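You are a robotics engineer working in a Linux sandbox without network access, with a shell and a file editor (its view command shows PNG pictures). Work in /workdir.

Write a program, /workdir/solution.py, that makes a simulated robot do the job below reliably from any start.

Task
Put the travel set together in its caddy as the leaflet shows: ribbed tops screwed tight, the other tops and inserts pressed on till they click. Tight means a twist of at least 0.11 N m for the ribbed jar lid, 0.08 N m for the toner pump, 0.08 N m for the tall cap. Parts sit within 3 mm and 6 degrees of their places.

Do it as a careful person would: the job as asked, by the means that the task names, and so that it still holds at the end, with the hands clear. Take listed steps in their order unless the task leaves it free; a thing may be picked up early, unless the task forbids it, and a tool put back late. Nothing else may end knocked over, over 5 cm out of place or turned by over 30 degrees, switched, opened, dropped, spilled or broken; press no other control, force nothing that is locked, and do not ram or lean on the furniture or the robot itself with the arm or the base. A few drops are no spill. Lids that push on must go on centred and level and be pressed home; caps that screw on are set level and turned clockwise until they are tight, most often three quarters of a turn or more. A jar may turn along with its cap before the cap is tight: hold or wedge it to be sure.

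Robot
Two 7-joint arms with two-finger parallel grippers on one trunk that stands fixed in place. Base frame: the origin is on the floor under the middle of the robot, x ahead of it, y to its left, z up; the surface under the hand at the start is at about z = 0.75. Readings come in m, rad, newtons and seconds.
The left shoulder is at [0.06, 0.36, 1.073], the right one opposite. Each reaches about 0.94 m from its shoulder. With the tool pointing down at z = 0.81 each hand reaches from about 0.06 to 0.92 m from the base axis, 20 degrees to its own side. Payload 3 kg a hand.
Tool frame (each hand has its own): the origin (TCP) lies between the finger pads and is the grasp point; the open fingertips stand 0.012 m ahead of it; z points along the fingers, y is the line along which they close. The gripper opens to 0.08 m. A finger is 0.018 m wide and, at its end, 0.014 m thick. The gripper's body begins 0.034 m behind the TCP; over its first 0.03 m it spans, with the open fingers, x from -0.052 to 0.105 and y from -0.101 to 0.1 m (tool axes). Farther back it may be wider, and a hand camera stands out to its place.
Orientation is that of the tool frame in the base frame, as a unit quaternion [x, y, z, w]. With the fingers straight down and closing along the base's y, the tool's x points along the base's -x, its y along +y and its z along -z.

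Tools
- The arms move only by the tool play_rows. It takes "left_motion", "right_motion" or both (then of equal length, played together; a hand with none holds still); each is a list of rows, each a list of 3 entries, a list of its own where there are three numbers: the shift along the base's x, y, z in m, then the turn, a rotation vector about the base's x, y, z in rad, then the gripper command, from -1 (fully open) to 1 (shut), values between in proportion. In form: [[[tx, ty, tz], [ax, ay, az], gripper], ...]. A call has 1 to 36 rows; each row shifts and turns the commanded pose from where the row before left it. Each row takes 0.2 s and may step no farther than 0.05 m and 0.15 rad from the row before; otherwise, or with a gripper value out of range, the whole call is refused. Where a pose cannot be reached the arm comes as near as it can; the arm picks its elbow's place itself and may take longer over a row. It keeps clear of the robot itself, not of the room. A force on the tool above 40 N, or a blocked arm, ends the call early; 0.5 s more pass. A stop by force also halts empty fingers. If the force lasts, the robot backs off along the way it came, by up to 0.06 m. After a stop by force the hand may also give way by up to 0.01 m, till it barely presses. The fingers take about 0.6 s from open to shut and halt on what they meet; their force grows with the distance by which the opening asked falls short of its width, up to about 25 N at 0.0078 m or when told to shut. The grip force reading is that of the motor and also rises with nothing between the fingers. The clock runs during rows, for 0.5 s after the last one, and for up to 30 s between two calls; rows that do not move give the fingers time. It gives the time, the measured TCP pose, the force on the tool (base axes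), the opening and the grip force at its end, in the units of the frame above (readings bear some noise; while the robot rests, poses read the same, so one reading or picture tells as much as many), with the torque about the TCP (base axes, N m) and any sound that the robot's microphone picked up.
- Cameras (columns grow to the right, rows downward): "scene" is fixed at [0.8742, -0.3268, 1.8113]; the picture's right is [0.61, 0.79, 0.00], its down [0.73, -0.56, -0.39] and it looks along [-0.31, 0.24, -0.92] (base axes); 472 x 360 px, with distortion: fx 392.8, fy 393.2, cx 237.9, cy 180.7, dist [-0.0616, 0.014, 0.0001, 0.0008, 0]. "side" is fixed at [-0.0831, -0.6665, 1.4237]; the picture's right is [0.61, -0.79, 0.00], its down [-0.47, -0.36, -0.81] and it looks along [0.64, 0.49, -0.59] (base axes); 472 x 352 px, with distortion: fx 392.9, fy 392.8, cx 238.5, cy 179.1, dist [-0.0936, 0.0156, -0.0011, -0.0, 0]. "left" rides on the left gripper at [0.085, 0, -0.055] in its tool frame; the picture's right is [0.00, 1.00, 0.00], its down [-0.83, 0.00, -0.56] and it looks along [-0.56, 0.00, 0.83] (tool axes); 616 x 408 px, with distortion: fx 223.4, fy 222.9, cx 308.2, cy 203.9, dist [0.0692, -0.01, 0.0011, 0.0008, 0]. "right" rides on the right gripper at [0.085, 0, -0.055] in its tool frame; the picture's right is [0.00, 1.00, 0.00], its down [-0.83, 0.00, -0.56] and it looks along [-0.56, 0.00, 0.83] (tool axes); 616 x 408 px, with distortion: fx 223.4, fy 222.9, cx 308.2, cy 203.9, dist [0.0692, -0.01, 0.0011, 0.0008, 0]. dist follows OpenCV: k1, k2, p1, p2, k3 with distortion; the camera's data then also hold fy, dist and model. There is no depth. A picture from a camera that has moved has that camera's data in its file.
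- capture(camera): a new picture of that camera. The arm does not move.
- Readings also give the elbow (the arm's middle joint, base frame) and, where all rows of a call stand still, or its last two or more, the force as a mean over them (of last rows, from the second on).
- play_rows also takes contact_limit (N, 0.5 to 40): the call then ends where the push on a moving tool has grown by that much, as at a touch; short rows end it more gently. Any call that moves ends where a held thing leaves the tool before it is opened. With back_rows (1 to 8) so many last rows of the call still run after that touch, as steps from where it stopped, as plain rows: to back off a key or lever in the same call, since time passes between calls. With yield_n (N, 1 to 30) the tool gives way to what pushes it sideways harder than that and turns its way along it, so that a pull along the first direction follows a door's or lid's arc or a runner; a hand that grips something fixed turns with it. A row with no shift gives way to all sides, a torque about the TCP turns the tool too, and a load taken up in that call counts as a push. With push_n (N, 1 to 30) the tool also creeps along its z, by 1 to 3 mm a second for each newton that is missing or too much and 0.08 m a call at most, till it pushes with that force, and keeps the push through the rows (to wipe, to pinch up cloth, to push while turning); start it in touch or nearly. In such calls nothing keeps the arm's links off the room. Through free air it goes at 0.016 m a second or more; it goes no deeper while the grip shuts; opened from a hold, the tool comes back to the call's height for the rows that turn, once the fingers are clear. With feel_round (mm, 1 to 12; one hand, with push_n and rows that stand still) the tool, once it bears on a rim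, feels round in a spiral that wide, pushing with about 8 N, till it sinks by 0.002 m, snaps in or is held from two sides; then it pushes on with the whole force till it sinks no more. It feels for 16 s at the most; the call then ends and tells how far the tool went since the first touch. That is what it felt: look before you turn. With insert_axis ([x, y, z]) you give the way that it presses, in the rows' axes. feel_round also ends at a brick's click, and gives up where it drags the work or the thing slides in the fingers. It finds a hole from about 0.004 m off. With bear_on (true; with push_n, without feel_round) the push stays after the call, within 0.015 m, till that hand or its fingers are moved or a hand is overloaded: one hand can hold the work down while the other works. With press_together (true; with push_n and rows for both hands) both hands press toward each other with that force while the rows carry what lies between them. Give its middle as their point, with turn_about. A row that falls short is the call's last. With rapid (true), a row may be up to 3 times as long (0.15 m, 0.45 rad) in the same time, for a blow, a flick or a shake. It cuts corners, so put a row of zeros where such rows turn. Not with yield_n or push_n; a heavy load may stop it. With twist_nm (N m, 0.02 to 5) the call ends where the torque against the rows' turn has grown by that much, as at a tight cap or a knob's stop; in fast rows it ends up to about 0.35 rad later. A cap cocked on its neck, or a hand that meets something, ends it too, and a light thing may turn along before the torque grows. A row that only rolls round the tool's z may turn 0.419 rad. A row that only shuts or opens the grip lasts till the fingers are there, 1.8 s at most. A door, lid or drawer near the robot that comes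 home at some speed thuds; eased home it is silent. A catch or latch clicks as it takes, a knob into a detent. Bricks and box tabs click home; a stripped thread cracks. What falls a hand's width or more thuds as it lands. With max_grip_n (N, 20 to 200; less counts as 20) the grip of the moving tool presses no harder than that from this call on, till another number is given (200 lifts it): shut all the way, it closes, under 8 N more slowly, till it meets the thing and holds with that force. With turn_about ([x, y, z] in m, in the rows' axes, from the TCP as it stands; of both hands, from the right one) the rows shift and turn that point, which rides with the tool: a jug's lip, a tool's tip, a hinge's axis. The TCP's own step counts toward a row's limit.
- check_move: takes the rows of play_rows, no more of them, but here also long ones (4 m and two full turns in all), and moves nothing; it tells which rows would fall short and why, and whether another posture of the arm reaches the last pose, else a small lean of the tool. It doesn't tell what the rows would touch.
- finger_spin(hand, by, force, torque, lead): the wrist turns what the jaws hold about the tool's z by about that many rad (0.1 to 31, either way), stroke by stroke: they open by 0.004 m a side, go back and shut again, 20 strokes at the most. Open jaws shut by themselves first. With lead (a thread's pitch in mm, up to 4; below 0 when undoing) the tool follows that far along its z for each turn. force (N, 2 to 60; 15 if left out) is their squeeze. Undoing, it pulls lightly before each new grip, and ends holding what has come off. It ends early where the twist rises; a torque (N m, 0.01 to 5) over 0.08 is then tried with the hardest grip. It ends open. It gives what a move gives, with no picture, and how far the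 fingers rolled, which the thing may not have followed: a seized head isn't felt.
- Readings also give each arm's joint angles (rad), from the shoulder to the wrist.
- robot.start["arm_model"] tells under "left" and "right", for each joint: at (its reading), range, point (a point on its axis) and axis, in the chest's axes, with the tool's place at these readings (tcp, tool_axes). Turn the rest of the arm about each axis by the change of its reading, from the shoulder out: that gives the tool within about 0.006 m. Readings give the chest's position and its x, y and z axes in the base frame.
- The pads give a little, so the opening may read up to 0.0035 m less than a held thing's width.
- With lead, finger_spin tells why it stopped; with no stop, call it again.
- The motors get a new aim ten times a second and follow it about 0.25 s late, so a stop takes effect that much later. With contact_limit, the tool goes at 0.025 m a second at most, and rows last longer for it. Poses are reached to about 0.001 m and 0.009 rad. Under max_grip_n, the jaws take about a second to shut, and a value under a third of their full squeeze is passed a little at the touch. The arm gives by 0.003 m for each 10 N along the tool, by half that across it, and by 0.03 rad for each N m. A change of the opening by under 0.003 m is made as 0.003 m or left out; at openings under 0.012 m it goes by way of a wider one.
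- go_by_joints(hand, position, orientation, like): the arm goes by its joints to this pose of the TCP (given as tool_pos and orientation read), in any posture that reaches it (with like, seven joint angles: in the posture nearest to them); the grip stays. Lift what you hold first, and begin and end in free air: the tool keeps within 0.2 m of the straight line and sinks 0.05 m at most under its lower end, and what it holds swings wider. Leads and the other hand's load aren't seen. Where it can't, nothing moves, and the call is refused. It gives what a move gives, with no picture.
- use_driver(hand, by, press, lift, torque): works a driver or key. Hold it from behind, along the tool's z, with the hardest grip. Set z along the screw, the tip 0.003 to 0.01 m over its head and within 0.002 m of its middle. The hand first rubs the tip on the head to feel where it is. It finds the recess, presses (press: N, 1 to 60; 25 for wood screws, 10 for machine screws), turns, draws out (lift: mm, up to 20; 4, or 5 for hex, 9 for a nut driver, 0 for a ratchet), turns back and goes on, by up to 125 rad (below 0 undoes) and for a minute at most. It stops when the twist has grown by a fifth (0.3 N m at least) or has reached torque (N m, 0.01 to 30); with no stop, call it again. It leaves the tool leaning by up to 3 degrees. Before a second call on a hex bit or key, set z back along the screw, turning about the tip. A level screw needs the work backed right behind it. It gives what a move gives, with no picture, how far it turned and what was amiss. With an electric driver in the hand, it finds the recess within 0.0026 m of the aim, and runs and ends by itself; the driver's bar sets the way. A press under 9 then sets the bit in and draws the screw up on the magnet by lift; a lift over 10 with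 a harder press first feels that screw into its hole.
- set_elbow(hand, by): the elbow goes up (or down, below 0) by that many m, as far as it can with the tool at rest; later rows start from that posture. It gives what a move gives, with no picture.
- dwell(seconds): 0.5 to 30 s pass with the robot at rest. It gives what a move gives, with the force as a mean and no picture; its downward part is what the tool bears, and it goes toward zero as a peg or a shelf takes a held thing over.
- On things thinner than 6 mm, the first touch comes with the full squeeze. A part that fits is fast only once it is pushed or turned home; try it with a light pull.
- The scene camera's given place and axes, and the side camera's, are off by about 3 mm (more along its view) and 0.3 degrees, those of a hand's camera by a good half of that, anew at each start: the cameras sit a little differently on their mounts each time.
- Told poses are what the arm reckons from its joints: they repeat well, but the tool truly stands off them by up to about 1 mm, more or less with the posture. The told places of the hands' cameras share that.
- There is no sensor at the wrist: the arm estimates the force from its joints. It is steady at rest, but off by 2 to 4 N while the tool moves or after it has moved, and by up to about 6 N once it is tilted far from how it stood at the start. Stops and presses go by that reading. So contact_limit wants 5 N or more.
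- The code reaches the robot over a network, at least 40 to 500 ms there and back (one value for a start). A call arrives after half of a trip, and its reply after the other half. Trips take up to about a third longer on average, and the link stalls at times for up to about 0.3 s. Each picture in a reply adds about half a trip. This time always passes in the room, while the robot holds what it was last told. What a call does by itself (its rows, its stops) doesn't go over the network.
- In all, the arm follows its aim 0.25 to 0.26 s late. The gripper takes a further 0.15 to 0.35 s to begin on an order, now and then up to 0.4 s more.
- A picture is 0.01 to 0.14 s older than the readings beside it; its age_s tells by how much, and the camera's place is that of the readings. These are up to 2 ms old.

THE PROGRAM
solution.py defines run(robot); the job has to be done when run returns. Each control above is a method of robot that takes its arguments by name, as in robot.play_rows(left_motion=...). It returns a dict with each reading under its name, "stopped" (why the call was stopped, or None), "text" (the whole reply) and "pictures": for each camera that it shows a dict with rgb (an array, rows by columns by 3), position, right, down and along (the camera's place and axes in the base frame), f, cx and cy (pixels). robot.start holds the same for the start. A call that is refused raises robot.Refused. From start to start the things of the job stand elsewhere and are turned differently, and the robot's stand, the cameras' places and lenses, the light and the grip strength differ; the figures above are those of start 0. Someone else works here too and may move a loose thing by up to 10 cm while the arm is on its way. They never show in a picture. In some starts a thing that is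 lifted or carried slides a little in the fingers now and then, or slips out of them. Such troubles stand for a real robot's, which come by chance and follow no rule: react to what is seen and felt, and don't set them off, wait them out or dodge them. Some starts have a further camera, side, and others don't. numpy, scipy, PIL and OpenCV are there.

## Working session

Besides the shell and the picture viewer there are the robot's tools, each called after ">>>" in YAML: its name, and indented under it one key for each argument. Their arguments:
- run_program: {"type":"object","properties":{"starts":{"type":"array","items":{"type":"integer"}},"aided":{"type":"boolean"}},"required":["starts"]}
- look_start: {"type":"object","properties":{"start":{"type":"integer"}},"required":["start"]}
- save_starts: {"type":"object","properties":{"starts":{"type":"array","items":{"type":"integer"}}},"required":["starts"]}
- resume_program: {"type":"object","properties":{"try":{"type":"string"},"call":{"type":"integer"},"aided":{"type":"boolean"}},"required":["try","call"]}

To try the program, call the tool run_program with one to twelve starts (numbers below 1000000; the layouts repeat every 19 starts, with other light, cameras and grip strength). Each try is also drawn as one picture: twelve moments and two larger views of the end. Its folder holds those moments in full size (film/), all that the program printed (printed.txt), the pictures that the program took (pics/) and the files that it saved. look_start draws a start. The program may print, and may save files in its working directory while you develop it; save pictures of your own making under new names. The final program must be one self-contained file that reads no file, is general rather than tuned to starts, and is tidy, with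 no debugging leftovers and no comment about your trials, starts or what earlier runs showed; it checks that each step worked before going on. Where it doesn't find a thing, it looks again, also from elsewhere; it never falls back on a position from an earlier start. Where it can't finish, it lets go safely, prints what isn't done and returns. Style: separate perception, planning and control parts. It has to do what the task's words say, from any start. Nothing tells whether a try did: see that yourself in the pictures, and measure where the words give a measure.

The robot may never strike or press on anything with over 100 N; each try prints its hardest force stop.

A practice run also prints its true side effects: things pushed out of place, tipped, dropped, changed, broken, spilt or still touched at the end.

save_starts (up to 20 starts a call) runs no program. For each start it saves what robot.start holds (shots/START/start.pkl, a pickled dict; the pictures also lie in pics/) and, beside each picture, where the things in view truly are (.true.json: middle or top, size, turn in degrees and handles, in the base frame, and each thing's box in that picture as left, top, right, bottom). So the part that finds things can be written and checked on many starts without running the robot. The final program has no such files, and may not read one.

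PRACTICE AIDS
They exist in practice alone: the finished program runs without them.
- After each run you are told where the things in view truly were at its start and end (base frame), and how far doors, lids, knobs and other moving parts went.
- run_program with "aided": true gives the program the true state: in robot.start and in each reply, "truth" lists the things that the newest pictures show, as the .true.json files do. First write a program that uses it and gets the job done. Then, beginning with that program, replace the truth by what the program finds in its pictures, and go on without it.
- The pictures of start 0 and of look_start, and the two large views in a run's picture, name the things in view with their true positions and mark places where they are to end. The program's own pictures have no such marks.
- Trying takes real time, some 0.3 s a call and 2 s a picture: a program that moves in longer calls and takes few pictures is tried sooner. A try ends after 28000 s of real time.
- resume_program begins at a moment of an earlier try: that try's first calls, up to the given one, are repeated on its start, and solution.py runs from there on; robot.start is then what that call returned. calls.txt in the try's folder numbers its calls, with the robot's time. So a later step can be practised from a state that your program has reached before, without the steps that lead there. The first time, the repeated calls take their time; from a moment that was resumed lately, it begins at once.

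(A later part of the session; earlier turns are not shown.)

```bash
cd /workdir && cp -r src tmp/src_ctx13 && cat src/a_geometry.py src/b4_colours.py src/c1_camera.py src/c2_fit.py
```

```text
"""Puts the travel set together in its caddy.

The file has five parts: geometry, the models of the parts, perception, planning and control.
Poses are 4 x 4 matrices in the base frame. A part's origin is the middle of its foot and its z axis points to its top.
"""
import copy
import itertools
from dataclasses import dataclass, field
from functools import cache, cached_property

import cv2
import numpy as np
from scipy.spatial import cKDTree
from scipy.spatial.transform import Rotation

cv2.setNumThreads(1)

# ======================================================================================================================
# Geometry
# ======================================================================================================================

MM = 1e-3
DEG = np.pi / 180
UP = np.array([0.0, 0.0, 1.0])
HANDS = ("left", "right")


def unit(v):
    v = np.asarray(v, float)
    return v / np.maximum(np.linalg.norm(v, axis=-1, keepdims=True), 1e-12)


def turn(rotvec):
    return Rotation.from_rotvec(rotvec).as_matrix()


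def rotvec_of(R):
    return Rotation.from_matrix(R).as_rotvec()


def pose(R=None, p=(0, 0, 0)):
    T = np.eye(4)
    if R is not None:
        T[:3, :3] = R
    T[:3, 3] = p
    return T


def rigid(T):
    """The pose without the rounding errors that have gathered in its axes."""
    return pose(Rotation.from_matrix(T[:3, :3]).as_matrix(), T[:3, 3])


def inverse(T):
    return pose(T[:3, :3].T, -T[:3, :3].T @ T[:3, 3])


def apply(T, points):
    return np.asarray(points, float) @ T[:3, :3].T + T[:3, 3]


def shifted(T, by):
    return pose(T[:3, :3], T[:3, 3] + by)


def raised(T, by):
    return shifted(T, by * UP)


def backed_off(T, by):
    return shifted(T, -by * T[:3, 2])


def spun(T, count):
    """The pose turned about its own z axis in so many even steps."""
    return np.array([T @ pose(turn(angle * UP)) for angle in np.arange(count) * 2 * np.pi / count])


def turned_about(T, rotvec, pivot):
    R = turn(rotvec)
    return pose(R @ T[:3, :3], R @ (T[:3, 3] - pivot) + pivot)


def swing(a, b):
    """The smallest rotation vector that takes direction a to direction b."""
    axis = np.cross(a, b)
    if np.linalg.norm(axis) < 1e-9 and np.dot(a, b) < 0:
        return np.pi * unit(np.cross(a, [0.3, 0.5, 0.8]))
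    return unit(axis) * np.arctan2(np.linalg.norm(axis), np.dot(a, b))


def angle_between(a, b):
    return float(np.arccos(np.clip(np.dot(unit(a), unit(b)), -1, 1)))


def turn_between(A, B):
    return float(np.linalg.norm(rotvec_of(B[:3, :3] @ A[:3, :3].T)))


def differ(A, B):
    return np.abs(A - B).max() > 1e-4


def heading(v):
    return float(np.arctan2(v[1], v[0]))


def level(angle):
    return np.array([np.cos(angle), np.sin(angle), 0.0])


def wrapped(angle, period=2 * np.pi):
    return (angle + period / 2) % period - period / 2


def pointing_down(yaw=0.0, lean=0.0):
    """Tool axes with the fingers down. At yaw 0 the camera looks away from the robot; lean lowers its gaze."""
    return turn(yaw * UP) @ turn([0, lean, 0]) @ np.diag([-1.0, 1.0, -1.0])


def blend(A, B, t):
    """The pose a fraction t of the way from A to B."""
    return pose(turn(t * rotvec_of(B[:3, :3] @ A[:3, :3].T)) @ A[:3, :3], A[:3, 3] + t * (B[:3, 3] - A[:3, 3]))


def box_distance(points, low, high):
    """Signed distance of points to an axis-parallel box."""
    d = np.maximum(low - points, points - high)
    return np.linalg.norm(np.maximum(d, 0), axis=-1) + np.minimum(d.max(-1), 0)




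# The look of each material as one or two clouds of tones (redness, blueness, brightness), all in hundredths:
# their middle, their spreads, and the correlations red-blue, red-bright and blue-bright.
MATERIALS = {
    "bristle": [(1, -11, 500, 3, 3, 23, 24, 33, 45)],
    "cream": [(9, -27, 431, 7, 8, 24, -88, -22, 35), (5, -20, 513, 2, 3, 19, -39, -24, 37)],
    "frost": [(2, -12, 492, 5, 6, 13, -88, -35, 37), (-6, -5, 496, 2, 2, 14, -17, 19, -1)],
    "green": [(-31, -42, 392, 8, 11, 23, -45, 29, -2), (-26, -38, 460, 10, 11, 23, 92, 55, 54)],
    "grey": [(16, -26, 417, 7, 12, 39, -89, -60, 53), (-3, -3, 444, 3, 3, 40, -40, 31, -2)],
    "haze": [(6, -16, 480, 6, 8, 19, -92, -56, 55), (-8, -3, 463, 3, 3, 12, -66, 20, -12)],
    "maroon": [(61, 4, 423, 15, 4, 45, 47, -74, -36)],
    "mat": [(-14, 3, 463, 2, 2, 19, -11, -5, 11)],
    "navy": [(-34, 27, 403, 10, 7, 37, -87, 58, -58)],
    "orange": [(90, -85, 326, 10, 16, 24, 52, -75, -62), (58, -56, 426, 8, 12, 30, -85, -37, 21)],
    "paper": [(11, -25, 464, 10, 9, 22, -17, 3, -9), (4, -12, 511, 2, 2, 17, -34, -21, 36)],
    "peach": [(38, -44, 426, 6, 8, 25, -89, 36, -27), (35, -44, 492, 5, 7, 20, -82, -55, 46)],
    "pink": [(37, -2, 430, 5, 4, 23, -61, 47, -15), (31, -1, 511, 6, 2, 17, 21, -37, -1)],
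    "sky": [(-21, 16, 491, 3, 3, 31, -65, 49, -35)],
    "teal": [(-65, -4, 404, 18, 4, 38, -38, 42, 3)],
    "wares": [(2, -12, 487, 3, 4, 50, -46, -57, 50), (13, 23, 497, 7, 16, 26, 95, -63, -62)],
    "wax": [(7, -26, 519, 4, 7, 23, -78, -57, 68)],
    "white": [(1, -10, 462, 4, 4, 23, -70, 26, -26), (1, -9, 519, 2, 3, 21, -34, 3, 19)],
    "wicker": [(16, -25, 384, 5, 9, 38, -68, -78, 65)],
    "wood": [(37, -93, 411, 3, 14, 31, -65, -3, 14), (37, -90, 449, 3, 13, 16, -56, -26, 17)],
    "yellow": [(19, -94, 415, 5, 21, 23, -82, -2, 1), (16, -86, 490, 3, 23, 19, -73, -49, 42)],
}
# ======================================================================================================================
# Perception
# ======================================================================================================================

CAMERA_MOUNT = pose(turn([0, -0.5972, 0]) @ turn([0, 0, np.pi / 2]), [0.085, 0, -0.055])


class View:
    """One picture of a hand's camera, with the pose of the tool and the shape and grip pose of what it held."""

    def __init__(self, picture, hand, opening, mount=CAMERA_MOUNT, load=None):
        self.rgb = picture["rgb"]
        self.hand, self.opening, self.load = hand, opening, load
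        u, _, v = np.linalg.svd(np.array([picture["right"], picture["down"], picture["along"]], float).T)
        self.tool = pose(u @ v, picture["position"]) @ inverse(CAMERA_MOUNT)
        self.mount = mount
        self.focal = np.array([picture["f"], picture.get("fy", picture["f"])])
        self.centre = np.array([picture["cx"], picture["cy"]])
        self.distortion = np.array(picture.get("dist", np.zeros(5)), float)
        self.gain = np.ones(3, np.float32)

    @cached_property
    def image(self):
        return self.rgb.astype(np.float32)

    @cached_property
    def tones(self):
        """Redness, blueness and brightness of each pixel, on a logarithmic scale."""
        logs = cv2.log(cv2.GaussianBlur(self.image, (3, 3), 0.6) * self.gain + 8)
        return cv2.transform(logs, np.array([[1, -1, 0], [0, -1, 1], [1 / 3, 1 / 3, 1 / 3]]))

    @property
    def camera(self):
        return self.tool @ self.mount

    @property
    def eye(self):
        return self.camera[:3, 3]

    def recalibrate(self, mount, gain):
        self.mount, self.gain = mount, gain
        self.__dict__.pop("tones", None)

    def from_tool(self):
        """The same picture with the tool's frame as its world, for looking at the hand and what it holds."""
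        view = copy.copy(self)
        view.tool, view.load = np.eye(4), None
        return view

    def pixels(self, local):
        """Pixels of points given in the camera's frame; points far outside the view come out far outside, too."""
        depth = np.maximum(local[..., 2], 1e-3)
        x, y = local[..., 0] / depth, local[..., 1] / depth
        k1, k2, p1, p2, k3 = self.distortion
        r2 = np.minimum(x * x + y * y, 3.0)
        radial = 1 + r2 * (k1 + r2 * (k2 + r2 * k3))
        bent = [x * radial + 2 * p1 * x * y + p2 * (r2 + 2 * x * x), y * radial + p1 * (r2 + 2 * y * y) + 2 * p2 * x * y]
        return np.clip(np.stack(bent, -1) * self.focal + self.centre, -3e3, 3e3)

    def project(self, points):
        return self.pixels(apply(inverse(self.camera), points))

    def rays(self, pixels):
        matrix = np.array([[self.focal[0], 0, self.centre[0]], [0, self.focal[1], self.centre[1]], [0, 0, 1]])
        flat = cv2.undistortPointsIter(np.asarray(pixels, float).reshape(-1, 1, 2), matrix, self.distortion, None, None,
                                       (cv2.TERM_CRITERIA_COUNT, 20, 0)).reshape(-1, 2)
        return unit(np.c_[flat, np.ones(len(flat))] @ self.camera[:3, :3].T)

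    def framed(self, pixels, border=3):
        rows, columns = self.rgb.shape[:2]
        u, v = pixels[..., 0], pixels[..., 1]
        return (u > border) & (u < columns - border) & (v > border + 3) & (v < rows - border)


def sample(image, pixels):
    """The image's values at the pixels, interpolated."""
    flat = pixels.reshape(-1, 2).astype(np.float32)
    spare = -len(flat) % 256
    grid = np.vstack([flat, np.zeros((spare + 256 * (len(flat) == 0), 2), np.float32)]).reshape(-1, 256, 2)
    values = cv2.remap(image, grid, None, cv2.INTER_LINEAR, borderMode=cv2.BORDER_REPLICATE)
    return values.reshape((-1,) + image.shape[2:])[:len(flat)].reshape(pixels.shape[:-1] + image.shape[2:])


def edge_profiles(image, pixels, normals, reach):
    """Offsets along the normals, the pixels there, and the relative contrast of an edge at each."""
    offsets = np.arange(-reach - 1, reach + 1.01, 0.5)
    lines = pixels[:, None] + offsets[:, None] * normals[:, None]
    aside = (normals[:, ::-1] * [1, -1])[:, None]
    values = (sample(image, lines - aside) + sample(image, lines) + sample(image, lines + aside)) / 3
    slope = values[:, 4:] + values[:, 3:-1] - values[:, 1:-3] - values[:, :-4]
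    scale = values.mean(1, keepdims=True)
    scale = 0.5 * scale + 0.5 * scale.mean(2, keepdims=True) + 12
    return offsets[2:-2], lines[:, 2:-2], np.sqrt(((slope / scale) ** 2).mean(2)) / 3


def edge_peaks(offsets, contrast):
    """The contrast where it has a local peak (else 0), and the peaks' offsets to a fraction of a pixel."""
    left, middle, right = contrast[:, :-2], contrast[:, 1:-1], contrast[:, 2:]
    peak = (middle >= left) & (middle > right)
    shift = 0.25 * (right - left) / np.maximum(2 * middle - left - right, 1e-6)
    return np.where(peak, middle, 0), offsets[1:-1] + np.where(peak, shift, 0)




@dataclass
class Fit:
    """A fitted pose, the share of the expected edges that were found there, and the number of edge points in view."""

    pose: np.ndarray
    support: float = 0.0
    points: int = 0
    spread: np.ndarray = None
    fill: float = 0.0
    worth: float = 0.0


def behind_fingers(view, points, margin=1.5 * MM):
    """Which points the view's own gripper hides, or the part in it."""
    to_tool = inverse(view.tool)
    eye, local = view.mount[:3, 3], apply(to_tool, points)
    boxes = gripper_boxes(view.opening)[:7] + margin * np.array([-1, 1])[:, None]
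    with np.errstate(divide="ignore", invalid="ignore"):
        crossings = (boxes[None] - eye) / (local - eye)[:, None, None]
    enter, leave = crossings.min(2).max(2), crossings.max(2).min(2)
    hidden = ((enter < leave) & (leave > 0) & (enter < 1)).any(1)
    if view.load:
        shape, back = view.load[0], inverse(view.load[1])
        hidden |= shape.hides(apply(back, local), apply(back, eye), 2 * margin)
    return hidden


def in_sight(view, points, others=(), margin=1.0 * MM):
    """Which points are in the picture and hidden neither by the gripper nor by the other (shape, pose) pairs."""
    seen = view.framed(view.project(points)) & ~behind_fingers(view, points)
    if seen.any():
        middle = points[seen].mean(0)
        size, way = np.linalg.norm(points[seen] - middle, axis=1).max(), view.eye - middle
        for shape, T in others:
            offset = apply(T, shape.middle) - middle
            if np.linalg.norm(offset - np.clip(offset @ way / (way @ way), 0, 1) * way) < size + shape.reach:
                back = inverse(T)
                seen[seen] = ~shape.hides(apply(back, points[seen]), apply(back, view.eye), margin, skip=2 * margin + MM)
    return seen


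def visible_edges(shape, T, view, others):
    places, tangents, _, outline = shape.edges(apply(inverse(T), view.eye))
    seen = in_sight(view, apply(T, places), others) if others is not None else slice(None)
    return places[seen], tangents[seen], outline[seen]


def match_edges(view, points, tangents, reach):
    """For points on edges of a model: how far off the picture's edge is, its contrast, and how the distance changes
    as the points move (pixels per m), with the length in pixels that each point stands for."""
    pixels = view.project(points)
    slopes = (view.project(points[:, None] + 1e-4 * np.eye(3)) - pixels[:, None]) / 1e-4
    along = np.einsum("ni,nij->nj", tangents, slopes)
    across = unit(along)[:, ::-1] * [1, -1]
    offsets, _, contrast = edge_profiles(view.image, pixels, across, reach)
    peaks, at = edge_peaks(offsets, contrast)
    best = (np.minimum(peaks, 0.25) * np.exp(-(at / reach) ** 2)).argmax(1)[:, None]
    gap, contrast = np.take_along_axis(at, best, 1)[:, 0], np.take_along_axis(peaks, best, 1)[:, 0]
    return gap, contrast, np.einsum("nij,nj->ni", slopes, across), np.linalg.norm(along, axis=1)


def stiffness(shift, tilt, axes=np.eye(3)):
    """How firmly a fit is tied to its prior pose, given the expected errors along and about the axes."""
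    frame = np.kron(np.eye(2), axes)
    return frame @ np.diag(1 / np.r_[np.ones(3) * shift, np.ones(3) * tilt] ** 2) @ frame.T


def fit_pose(shape, prior, views, tie, others=(), reaches=(6, 4, 3, 2, 2), start=None, pivot=None):
    """Moves a shape until its edges lie on those in the pictures. The tie holds its pivot (its foot) near the prior."""
    T = prior if start is None else start
    pivot = np.zeros(3) if pivot is None else pivot
    for step, reach in enumerate(reaches):
        if step % 3 == 0:
            edges = [(view, *visible_edges(shape, T, view, others)[:2]) for view in views]
            edges = [edge for edge in edges if len(edge[1]) > 5]
            if not edges:
                return Fit(T)
        centre, rows = apply(T, pivot), []
        for view, places, tangents in edges:
            points = apply(T, places)
            gap, contrast, slope, length = match_edges(view, points, tangents @ T[:3, :3].T, reach)
            rows.append(np.c_[gap, contrast, np.minimum(length * shape.spacing / 4, 1), slope, np.cross(points - centre, slope)])
        rows = np.vstack(rows)
        gap, found, share, J = rows[:, 0], np.clip(rows[:, 1] / 0.05 - 0.3, 0, 1), rows[:, 2], rows[:, 3:]
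        error = np.r_[apply(prior, pivot) - centre, rotvec_of(prior[:3, :3] @ T[:3, :3].T)]
        move, scale = np.zeros(6), 0.3 * reach
        for _ in range(4):
            weights = share * found / (1 + ((gap - J @ move) / scale) ** 2) ** 2 / (2 * scale) ** 2
            information = (J.T * weights) @ J + tie
            move = np.linalg.solve(information, (J.T * weights) @ gap + tie @ error)
        T = shifted(turned_about(T, move[3:], centre), move[:3])
    close = np.exp(-0.5 * ((gap - J @ move) / 0.8) ** 2)
    return Fit(T, float((share * found * close).sum() / share.sum()), len(gap), np.sqrt(np.diag(np.linalg.inv(information))))


class PadEdges:
    """The straight edges of the two dark finger pads that the hand's own camera sees, in the tool frame."""

    spacing = 1.0 * MM
    SIZE = (7.5, -4.7, 10.5, 2.0, 10.1, 8.92, -6.2)

    def __init__(self, opening):
        side, rear, tip, inner, outer, link, far = self.SIZE
        lines = [((side, inner, tip), (side, outer, tip)), ((side, outer, tip), (side, outer, rear)),
                 ((side, link, rear), (-side, link, rear)), ((-side, link, far), (-side, inner, far))]
        places, tangents = [], []
        for (a, b), way in itertools.product(np.array(lines) * MM + [0, opening / 2, 0], (1, -1)):
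            places.append(np.linspace(a, b, 12)[2:-2] * [1, way, 1])
            tangents.append(np.tile(way * unit(b - a) * [1, way, 1], (8, 1)))
        self.places, self.tangents = np.vstack(places), np.vstack(tangents)

    def edges(self, _eye):
        return self.places, self.tangents, None, np.ones(len(self.places), bool)

    def darkness(self, view, shifts):
        """For each shift of the pads, how much darker the picture is just inside their edges than just outside."""
        outward = 1.5 * unit(view.project(self.places + MM * self.tangents) - view.project(self.places))[:, ::-1] * [1, -1]
        light, pixels = np.log(view.image.mean(2) + 8), view.project(self.places + shifts[:, None])
        return np.clip(sample(light, pixels + outward) - sample(light, pixels - outward), -0.4, 0.4).mean(1)


def find_mount(views):
    """Where a camera truly sits on its gripper, from pictures with equally open fingers; and how well they fit."""
    view = views[0].from_tool()
    view.image, view.mount = np.mean([v.image for v in views], 0), CAMERA_MOUNT
    tie, pads = stiffness(3 * MM, [0.002, 0.002, 0.004], CAMERA_MOUNT[:3, :3]), PadEdges(view.opening)
    shifts = (np.array(list(np.ndindex(25, 25, 25))) - 12) * [0.6 * MM, 0.6 * MM, MM] @ CAMERA_MOUNT[:3, :3].T
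    start = pose(None, shifts[pads.darkness(view, shifts).argmax()])
    fit = fit_pose(pads, np.eye(4), [view], tie, None, (3, 2, 2, 2, 1.5, 1.5), start, view.eye)
    return inverse(fit.pose) @ CAMERA_MOUNT, fit.support
```

```bash
cd /workdir && cat src/c3_search.py src/c4_find.py
```

```text
MAT_COLOUR = np.array([88.0, 102.0, 105.0])
STRAY = 0.05


def colour_gain(views):
    """The factors that bring a camera's colours to those of the table of materials, judged by the mat."""
    colours = np.vstack([cv2.blur(view.rgb, (3, 3))[20:260:4, ::4].reshape(-1, 3) for view in views]).astype(float)
    r, g, b = np.log(colours + 4).T
    wood = np.median(g[(r - g > 0.25) & (g - b > 0.6)])
    mat = (b - r > 0.03) & (b - r < 0.5) & (g - r > 0.03) & (np.abs(b - g) < 0.2) & (np.abs(g - wood) < 0.35)
    return (MAT_COLOUR / np.median(colours[mat], 0)).astype(np.float32)


def likeness(tones, material):
    """The density of the material's tones at each pixel's tone."""
    total = 0
    for cloud in np.array(MATERIALS[material]) / 100:
        (a, b, c), spread = cloud[6:], cloud[3:6]
        whiten = np.linalg.inv(np.linalg.cholesky(np.array([[1, a, b], [a, 1, c], [b, c, 1]]) * np.outer(spread, spread)))
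        squares = cv2.transform(tones, np.c_[whiten, -whiten @ cloud[:3]]) ** 2
        fall = 1 + cv2.transform(squares, np.full((1, 3), 0.2))
        total = total + np.float32(0.07 * np.linalg.det(whiten) / len(MATERIALS[material])) / (fall * fall) ** 2
    return total


def raster(area, cell, border=0.0):
    """A grid of places that covers a convex polygon and a border round it, and which of them lie in the polygon."""
    low, high = area.min(0) - border, area.max(0) + border
    grid = np.dstack(np.meshgrid(*map(np.arange, low, high, [cell, cell]), indexing="ij"))
    corners = np.round((area - low) / cell).astype(np.int32)[:, ::-1]
    return grid, cv2.fillConvexPoly(np.zeros(grid.shape[:2], np.uint8), corners, 1) > 0


def around(point, reach, bounds=None):
    """A rectangle round a point, as far as it is within the bounds (a convex polygon)."""
    area = np.asarray(point)[:2] + np.array([[-1, -1], [1, -1], [1, 1], [-1, 1]]) * reach
    if bounds is not None:
        size, common = cv2.intersectConvexConvex(area.astype(np.float32), bounds.astype(np.float32))
        return common[:, 0].astype(float) if size > 0 else area
    return area


def by_rays(view, test):
    """A test of the camera's rays, made on a coarse grid and spread over the whole picture."""
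    rows, columns = view.rgb.shape[:2]
    grid = np.dstack(np.meshgrid(np.arange(4, columns, 8), np.arange(4, rows, 8)))
    passed = test(view.rays(grid)).reshape(grid.shape[:2]).astype(np.float32)
    return cv2.resize(passed, (columns, rows), interpolation=cv2.INTER_NEAREST)


def view_depth(view):
    """How far each pixel sees: not at all on the gripper and at the picture's border, else far."""
    depth = 9 * by_rays(view, lambda rays: ~behind_fingers(view, view.eye + rays))
    depth[:4] = depth[-1] = depth[:, 0] = depth[:, -1] = 0
    return depth


def looks_onto(view, table):
    """1 for the pixels whose rays meet the table top, else 0."""
    sides = np.roll(table, -1, 0) - table

    def test(rays):
        offsets = (view.eye + rays * (TABLE - view.eye[2]) / np.minimum(rays[:, 2:], -1e-3))[:, None, :2] - table
        turns = sides[:, 0] * offsets[..., 1] - sides[:, 1] * offsets[..., 0]
        return (turns > 0).all(1) | (turns < 0).all(1)
    return by_rays(view, test)


def find_table(views):
    """The outline of the wooden table top, as far as the pictures show it."""
    grid, _ = raster(around([0.55, 0], np.array([0.6, 0.9])), 6 * MM)
    places, total = np.dstack([grid, np.full(grid.shape[:2], TABLE)]), 0
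    for view in views:
        seen = in_sight(view, places.reshape(-1, 3)).reshape(grid.shape[:2])
        total = total + seen * np.where(likeness(sample(view.tones, view.project(places)), "wood") > 10 * STRAY, 1, -0.3)
    wood = cv2.morphologyEx((total > 0).astype(np.uint8), cv2.MORPH_OPEN, np.ones((5, 5)))
    return cv2.approxPolyDP(cv2.convexHull(grid[wood > 0].astype(np.float32)), 4 * MM, True)[:, 0].astype(float)


class Evidence:
    """What some pictures say about where a thing is, beyond what the table and the known things explain."""

    def __init__(self, views, table, ground=("wood", "mat")):
        self.views = views
        self.ground = [STRAY + sum(likeness(view.tones, material) for material in ground) for view in views]
        self.depth = [view_depth(view) for view in views]
        self.unclaimed = [looks_onto(view, table).astype(np.float32) for view in views]

    def explain(self, shape, T):
        """Takes a known thing into account: it claims the pixels that look like it and hides what is behind it."""
        cloud = apply(T, shape.cloud)
        for view, ground, depth, unclaimed in zip(self.views, self.ground, self.depth, self.unclaimed):
            ahead = (cloud - view.eye) @ view.camera[:3, 2] > 10 * MM
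            if ahead.sum() < 3:
                continue
            outline = cv2.convexHull(np.round(view.project(cloud[ahead])).astype(np.int32))
            inside = cv2.dilate(cv2.fillConvexPoly(np.zeros(depth.shape, np.uint8), outline, 1), np.ones((3, 3))) > 0
            if inside.any():
                own = sum(likeness(view.tones[inside][None], material)[0] for material, _ in shape.paint)
                unclaimed[inside] *= 3 * own < ground[inside]
                away = np.linalg.norm(apply(T, shape.heart) - view.eye) + max(0.0, 2 * (shape.reach - 50 * MM))
                depth[inside] = np.minimum(depth[inside], away + 0.5 * shape.half_width)

    def votes(self, shape):
        """For each view and material of the shape: from -1 (ground) to 1 (that material) for each pixel.

        Stray colours say nothing against a mat, since things stand on it."""
        found = [np.array([likeness(view.tones, material) for material, _ in shape.paint]) for view in self.views]
        if shape is SHAPES["mat"]:
            found = [own + STRAY for own in found]
        return [np.minimum((own - ground) / (own + ground), unclaimed)
                for own, ground, unclaimed in zip(found, self.ground, self.unclaimed)]

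    def lookup(self, k, points):
        """The pixels of points in view k, whether they are in sight, and the unit vectors to its eye."""
        view, depth = self.views[k], self.depth[k]
        pixels = (view.project(points) + 0.5).astype(np.int32)
        u, v = np.clip(pixels[..., 0], 0, depth.shape[1] - 1), np.clip(pixels[..., 1], 0, depth.shape[0] - 1)
        sight = view.eye - points
        away = np.sqrt(np.einsum("...i,...i", sight, sight))
        return u, v, away < depth[v, u], sight / away[..., None]

    def score(self, shape, votes, R, hearts, swell=1.0):
        """For poses given by axes and hearts: the votes summed over the outline's area, and that area in sight.

        Both are means over the views, in units of the shape's mean outline area."""
        points, normals, areas, coats = shape.sparse_skin
        turns = R.transpose(0, 2, 1)
        points, normals = hearts[:, None] + swell * (points - shape.heart) @ turns, normals @ turns
        total, seen = 0, 0
        for k, vote in enumerate(votes):
            u, v, visible, sight = self.lookup(k, points)
            weights = np.maximum(np.einsum("npi,npi->np", normals, sight), 0) * visible * areas
            total, seen = total + (weights * vote[coats, v, u]).sum(1), seen + weights.sum(1)
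        scale = 4 * swell ** 2 / areas.sum() / len(votes)
        return total * scale, seen * scale

    def spots(self, shape, votes, area, heights, count):
        """How strongly and where the shape's colours gather within the area (a convex polygon), the best first."""
        cell = max(4 * MM, shape.half_width / 12)
        grid, within = raster(area, cell, 2 * shape.half_width)
        size = 2 * int(0.7 * shape.half_width / cell) + 1
        best = np.full(grid.shape[:2], -1.0)
        for height in heights:
            total, seen = 0, 0
            for k, vote in enumerate(votes):
                u, v, visible, _ = self.lookup(k, np.dstack([grid, np.full(grid.shape[:2], height)]))
                total, seen = total + vote[:, v, u].max(0) * visible, seen + visible
            mean = total / (seen + 0.25 * len(votes))
            best = np.maximum(best, cv2.blur(mean, (size, size)) - np.maximum(cv2.blur(mean, (3 * size, 3 * size)) + 0.2, 0))
        found, best = [], np.where(within, best, -2)
        while not found or (len(found) < count and best.max() > max(found[0][0] - 0.7, -0.4)):
            peak = np.unravel_index(best.argmax(), best.shape)
            found.append((best[peak], grid[peak]))
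            best[np.linalg.norm(grid - grid[peak], axis=2) < 1.5 * shape.half_width] = -2
        return found


def resting_heights(shape, R):
    """How high the shape's heart is above its lowest point, for each of the axes R."""
    return -(R[:, 2] @ (shape.cloud - shape.heart).T).min(1)


def climb(evidence, shape, votes, R, places, floors, tumbling, random):
    """Improves poses by trial and error, keeping ever fewer of them. Each rests on a floor between those two heights."""
    places = np.c_[places, np.full(len(places), np.mean(floors))]
    twists = [0.25, 0.25, 0.35] if tumbling else [0, 0, 0.15]
    for keep, trials, reach in ((60, 6, 1.0), (16, 12, 1.0), (10, 14, 0.7), (6, 16, 0.5), (5, 20, 0.3), (4, 20, 0.2), (4, 20, 0.1)):
        n = min(keep, len(R))
        noise = random.normal(size=(n, trials, 6)) * reach * (np.arange(trials) > 0)[:, None]
        R = turn((noise[..., 3:] * twists).reshape(-1, 3)) @ np.repeat(R[:n], trials, 0)
        places = (places[:n, None] + noise[..., :3] * [0.3 * shape.half_width, 0.3 * shape.half_width, 4 * MM]).reshape(-1, 3)
        places[:, 2] = np.clip(places[:, 2], *floors)
        scores = evidence.score(shape, votes, R, places + np.outer(resting_heights(shape, R), UP))[0].reshape(n, trials)
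        chosen = (np.arange(n) * trials + scores.argmax(1))[np.argsort(-scores.max(1))]
        R, places = R[chosen], places[chosen]
    hearts = places + np.outer(resting_heights(shape, R), UP)
    return [pose(axes, heart - axes @ shape.heart) for axes, heart in zip(R, hearts)]


LOOSE_ORDER = (*UNITS, "square jar", "toner bottle", "jar lid", "talc shaker", "roller bottle", "tall cap", "talc cap",
               "cream refill", "brush handle", "brush head", "lip balm", "toner pump", "sifter", "balm cap", "pump button",
               "roller ball", "ball holder", "wide cover", "narrow cover")
CREDIBLE, CONVINCING, PLAIN = 1.1, 1.4, 2.0
LOW, HIGH = (TABLE, MAT), (TABLE + 20 * MM, TABLE + 23 * MM)  # floors: the table or a mat, and the top of the caddy
CADDY_YAWS = np.arange(8) * np.pi / 8
LEAFLET_LEAN = 31 * DEG
STAND_ON_MAT = pose(None, [88 * MM, 101 * MM, 6 * MM])
PUMP_IN_STAND = pose(None, [0, 0, 3.5 * MM])


def tilt_of(T):
    return angle_between(T[:3, 2], UP)


def lies(T):
    return abs(T[2, 2]) < 0.7


def upright(T, pivot=np.zeros(3)):
    return turned_about(T, swing(T[:3, 2], UP), apply(T, pivot))


def flipped(shape, T):
    return turned_about(T, np.pi * T[:3, 0], apply(T, shape.heart))


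def aligned(shape, T, like):
    """The pose turned about the shape's own axis to be as like the other as its symmetry allows."""
    R = T[:3, :3].T @ like[:3, :3]
    angle = np.arctan2(R[1, 0] - R[0, 1], R[0, 0] + R[1, 1])
    return T @ pose(turn((angle - shape.square * wrapped(angle, np.pi / 2)) * UP))


def apart(shape, A, B):
    """How far the shape's two ends are from each other's places at two poses."""
    ends = [np.zeros(3), 2 * shape.middle]
    return float(np.linalg.norm(apply(A, ends) - apply(B, ends), axis=1).max())


def attitudes(shape):
    """A spread of the ways in which a loose part may lean, lie or stand on its head."""
    slender = shape.height > 4 * shape.half_width
    tilts = [(15, 4), (60, 6), (90, 20 if slender else 10), (180, shape.height < 3 * shape.half_width)]
    spins = [0, 45 * DEG] if shape.square else [0]
    return [turn(way * UP) @ turn([0, tilt * DEG, 0]) @ turn(spin * UP) for tilt, count in tilts
            for way in np.arange(count) * 2 * np.pi / max(count, 1) for spin in spins[:2 if tilt < 30 else 1]]


def floor_under(points, slabs, margin=0.0):
    """The height of the table under each point, or of one of the flat things on it, taken larger by the margin."""
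    floor = np.full(np.shape(points)[:-1], TABLE)
    for shape, T in slabs:
        (slab, *wells), local = shape.lathes, apply(inverse(T), points)[..., :2]
        top = np.where((np.abs(local) < slab.core + slab.radius + margin).all(-1), shape.height, 0)
        for well in wells:
            top[np.linalg.norm(np.maximum(np.abs(local - well.centre) - well.core, 0), axis=-1) < well.profile[-1, 0] - margin] = WELL_FLOOR
        floor = np.maximum(floor, TABLE + top)
    return floor


def unrest(shape, T, slabs):
    """How far a pose would have a thing sink into what it rests on, or float above it."""
    cloud = apply(T, shape.cloud)
    sunk = (floor_under(cloud, slabs, -4 * MM) - cloud[:, 2]).max()
    afloat = (cloud[:, 2] - floor_under(cloud, slabs, 4 * MM)).min()
    return max(sunk - 2 * MM, afloat - 2 * MM, 0.0)


def coverage(evidence, shape, T):
    """From 1 where the pictures show the shape's colours at that pose to -1 where they show ground; 0 if it is hidden."""
    (total,), (seen,) = evidence.score(shape, evidence.votes(shape), T[None, :3, :3], apply(T, shape.heart)[None])
    return float(total / max(seen, 0.5))


def judged(evidence, shape, votes, fit):
    """Adds how well the colours fill the fit's outline and stop there, and what the fit is worth in all."""
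    R, heart = fit.pose[None, :3, :3], apply(fit.pose, shape.heart)[None]
    (total,), (seen,) = evidence.score(shape, votes, R, heart)
    (wide_total,), (wide_seen,) = evidence.score(shape, votes, R, heart, 1.5)
    beyond = (wide_total - total) / max(wide_seen - seen, 0.1)
    fit.fill = float(total / max(seen, 0.1) - max(beyond + 0.2, 0))
    fit.worth = fit.fill * min(seen, 1.3) ** 0.5 + 1.5 * fit.support
    return fit


def candidates(evidence, shape, votes, spots, floors, axes, tumbling, random):
    """The few distinct poses near the spots that cover the shape's colours best."""
    places, axes = map(np.array, zip(*itertools.product(spots, axes)))
    found = []
    for T in climb(evidence, shape, votes, axes, places, floors, tumbling, random):
        marks = apply(T, [np.zeros(3), 2 * shape.middle, [shape.radius * shape.square, 0, 0]])
        if all(np.abs(marks - other).max() > 0.25 * shape.half_width for _, other in found):
            found.append((T, marks))
    return [T for T, _ in found[:4]]


def find_standing(shape, evidence, area, yaws, random, lean=0.0):
    """Finds a large thing that stands on the table at about one of the yaws."""
    votes = evidence.votes(shape)
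    axes = [turn(yaw * UP) @ turn([0, lean, 0]) for yaw in yaws]
    spots = [spot for _, spot in evidence.spots(shape, votes, area, [TABLE + shape.heart[2] * np.cos(lean)], 3)]
    spots += [spots[0] + 0.3 * shape.half_width * level(way * np.pi / 2)[:2] for way in range(4)]
    poses = [raised(T, TABLE - T[2, 3]) for T in candidates(evidence, shape, votes, spots, LOW, axes, False, random)]
    if shape is SHAPES["caddy"]:
        poses += [T @ pose(turn(np.pi * UP)) for T in poses]
    tie = stiffness([10 * MM, 10 * MM, 0.5 * MM], [0.001, 0.001, 0.1])
    fits = [judged(evidence, shape, votes, fit_pose(shape, T, evidence.views, tie, (), (14, 10, 7, 5, 3, 2))) for T in poses]
    return max(fits, key=lambda fit: fit.worth, default=None)


def settled(shape, T, slabs, within=5 * MM):
    """The nearest pose in which a shape stands or lies flat; if that is so near the floor under it, then right on it."""
    up, heart = T[2, :3], apply(T, shape.heart)
    side = level(heading(up) - shape.square * wrapped(heading(up), np.pi / 2))
    T = turned_about(T, swing(T[:3, :3] @ max(UP, -UP, side, key=lambda way: way @ up), UP), heart)
    rise = floor_under(heart, slabs) + resting_heights(shape, T[None, :3, :3])[0] - heart[2]
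    return raised(T, rise * (abs(rise) < within))


def fit_loose(shape, T, views, others, slabs, reaches=(5, 4, 3, 3, 2, 2)):
    """Fits a loose part. One that all but stands or lies flat is taken to do so, unless a mat's edge may tilt it."""
    fit = fit_pose(shape, T, views, stiffness(4 * MM, 0.2), others, reaches, pivot=shape.heart)
    flat = settled(shape, fit.pose, slabs)
    if turn_between(flat, fit.pose) < 14 * DEG:
        tie, cloud = stiffness([3 * MM, 3 * MM, 0.5 * MM], [0.002, 0.002, 0.1]), apply(flat, shape.sparse_cloud)
        flat_fit = fit_pose(shape, flat, views, tie, others, (3, 2, 2), pivot=shape.heart)
        even = floor_under(cloud, slabs, 2 * MM).max() == floor_under(cloud, slabs, -2 * MM).min()
        if flat_fit.support > fit.support - (0.12 if even or turn_between(flat, fit.pose) < 5 * DEG else 0.02):
            return flat_fit
    return fit


def openness(shape, T, views, others, end):
    """How open a cap looks at its foot (0) or its top (1): above 0 if open, below if shut, 0 if out of sight.

    A bore is darker than its rim and than the wall."""
    ring, found = np.array([level(angle * DEG) for angle in range(0, 360, 30)]), []
    for view in views:
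        sight = unit(apply(inverse(T), view.eye) - shape.middle)
        disc = np.vstack([0.25 * ring, 0.55 * ring]) * shape.bore + end * shape.height * UP
        rim = ring * (shape.bore + shape.radius) / 2 + end * shape.height * UP
        wall = [shape.radius * level(heading(sight) + aside) + height * shape.height * UP
                for aside in np.linspace(-0.6, 0.6, 7) for height in (0.35, 0.5, 0.65)]
        if (2 * end - 1) * sight[2] > 0.35 and in_sight(view, apply(T, np.vstack([disc, wall])), others).mean() > 0.9:
            disc, rim, wall = (np.median(sample(view.tones, view.project(apply(T, points))), 0) for points in (disc, rim, wall))
            found.append((rim + 0.5 * wall - 1.5 * disc)[2] - 0.55)
    return float(np.mean(found)) if found else 0.0


def find_loose(name, evidence, area, floors, others, slabs, random):
    """Finds a part that stands, leans or lies within the area, on a floor between those two heights."""
    shape = SHAPES[name]
    votes = evidence.votes(shape)

    def rated(T):
        fit = judged(evidence, shape, votes, fit_loose(shape, T, evidence.views, others, slabs))
        fit.worth -= unrest(shape, fit.pose, slabs) / (10 * MM) + 0.2 * (tilt_of(fit.pose) > 105 * DEG)
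        return fit

    spins = [turn(spin * DEG * UP) for spin in ([0, 30, 60] if shape.square else [0])]
    fits, heights = [], floors[0] + np.array([shape.heart[2], shape.half_width])
    for rank, (strength, spot) in enumerate(evidence.spots(shape, votes, area, heights, 12)):
        best = max([fit.worth for fit in fits], default=0)
        if best > CONVINCING and (rank > 2 or strength < 0.1):
            break
        here = [rated(T) for T in candidates(evidence, shape, votes, [spot], floors, spins, False, random)[:2]]
        if max(fit.worth for fit in here) < PLAIN:
            here += [rated(T) for T in candidates(evidence, shape, votes, [spot], floors, attitudes(shape), True, random)[:3]]
        fits += here
    best = max(fits, key=lambda fit: fit.worth)
    if tilt_of(best.pose) < 45 * DEG:
        return best
    other = rated(flipped(shape, best.pose))
    return other if other.worth > best.worth or shape.clear and not lies(best.pose) else best
```

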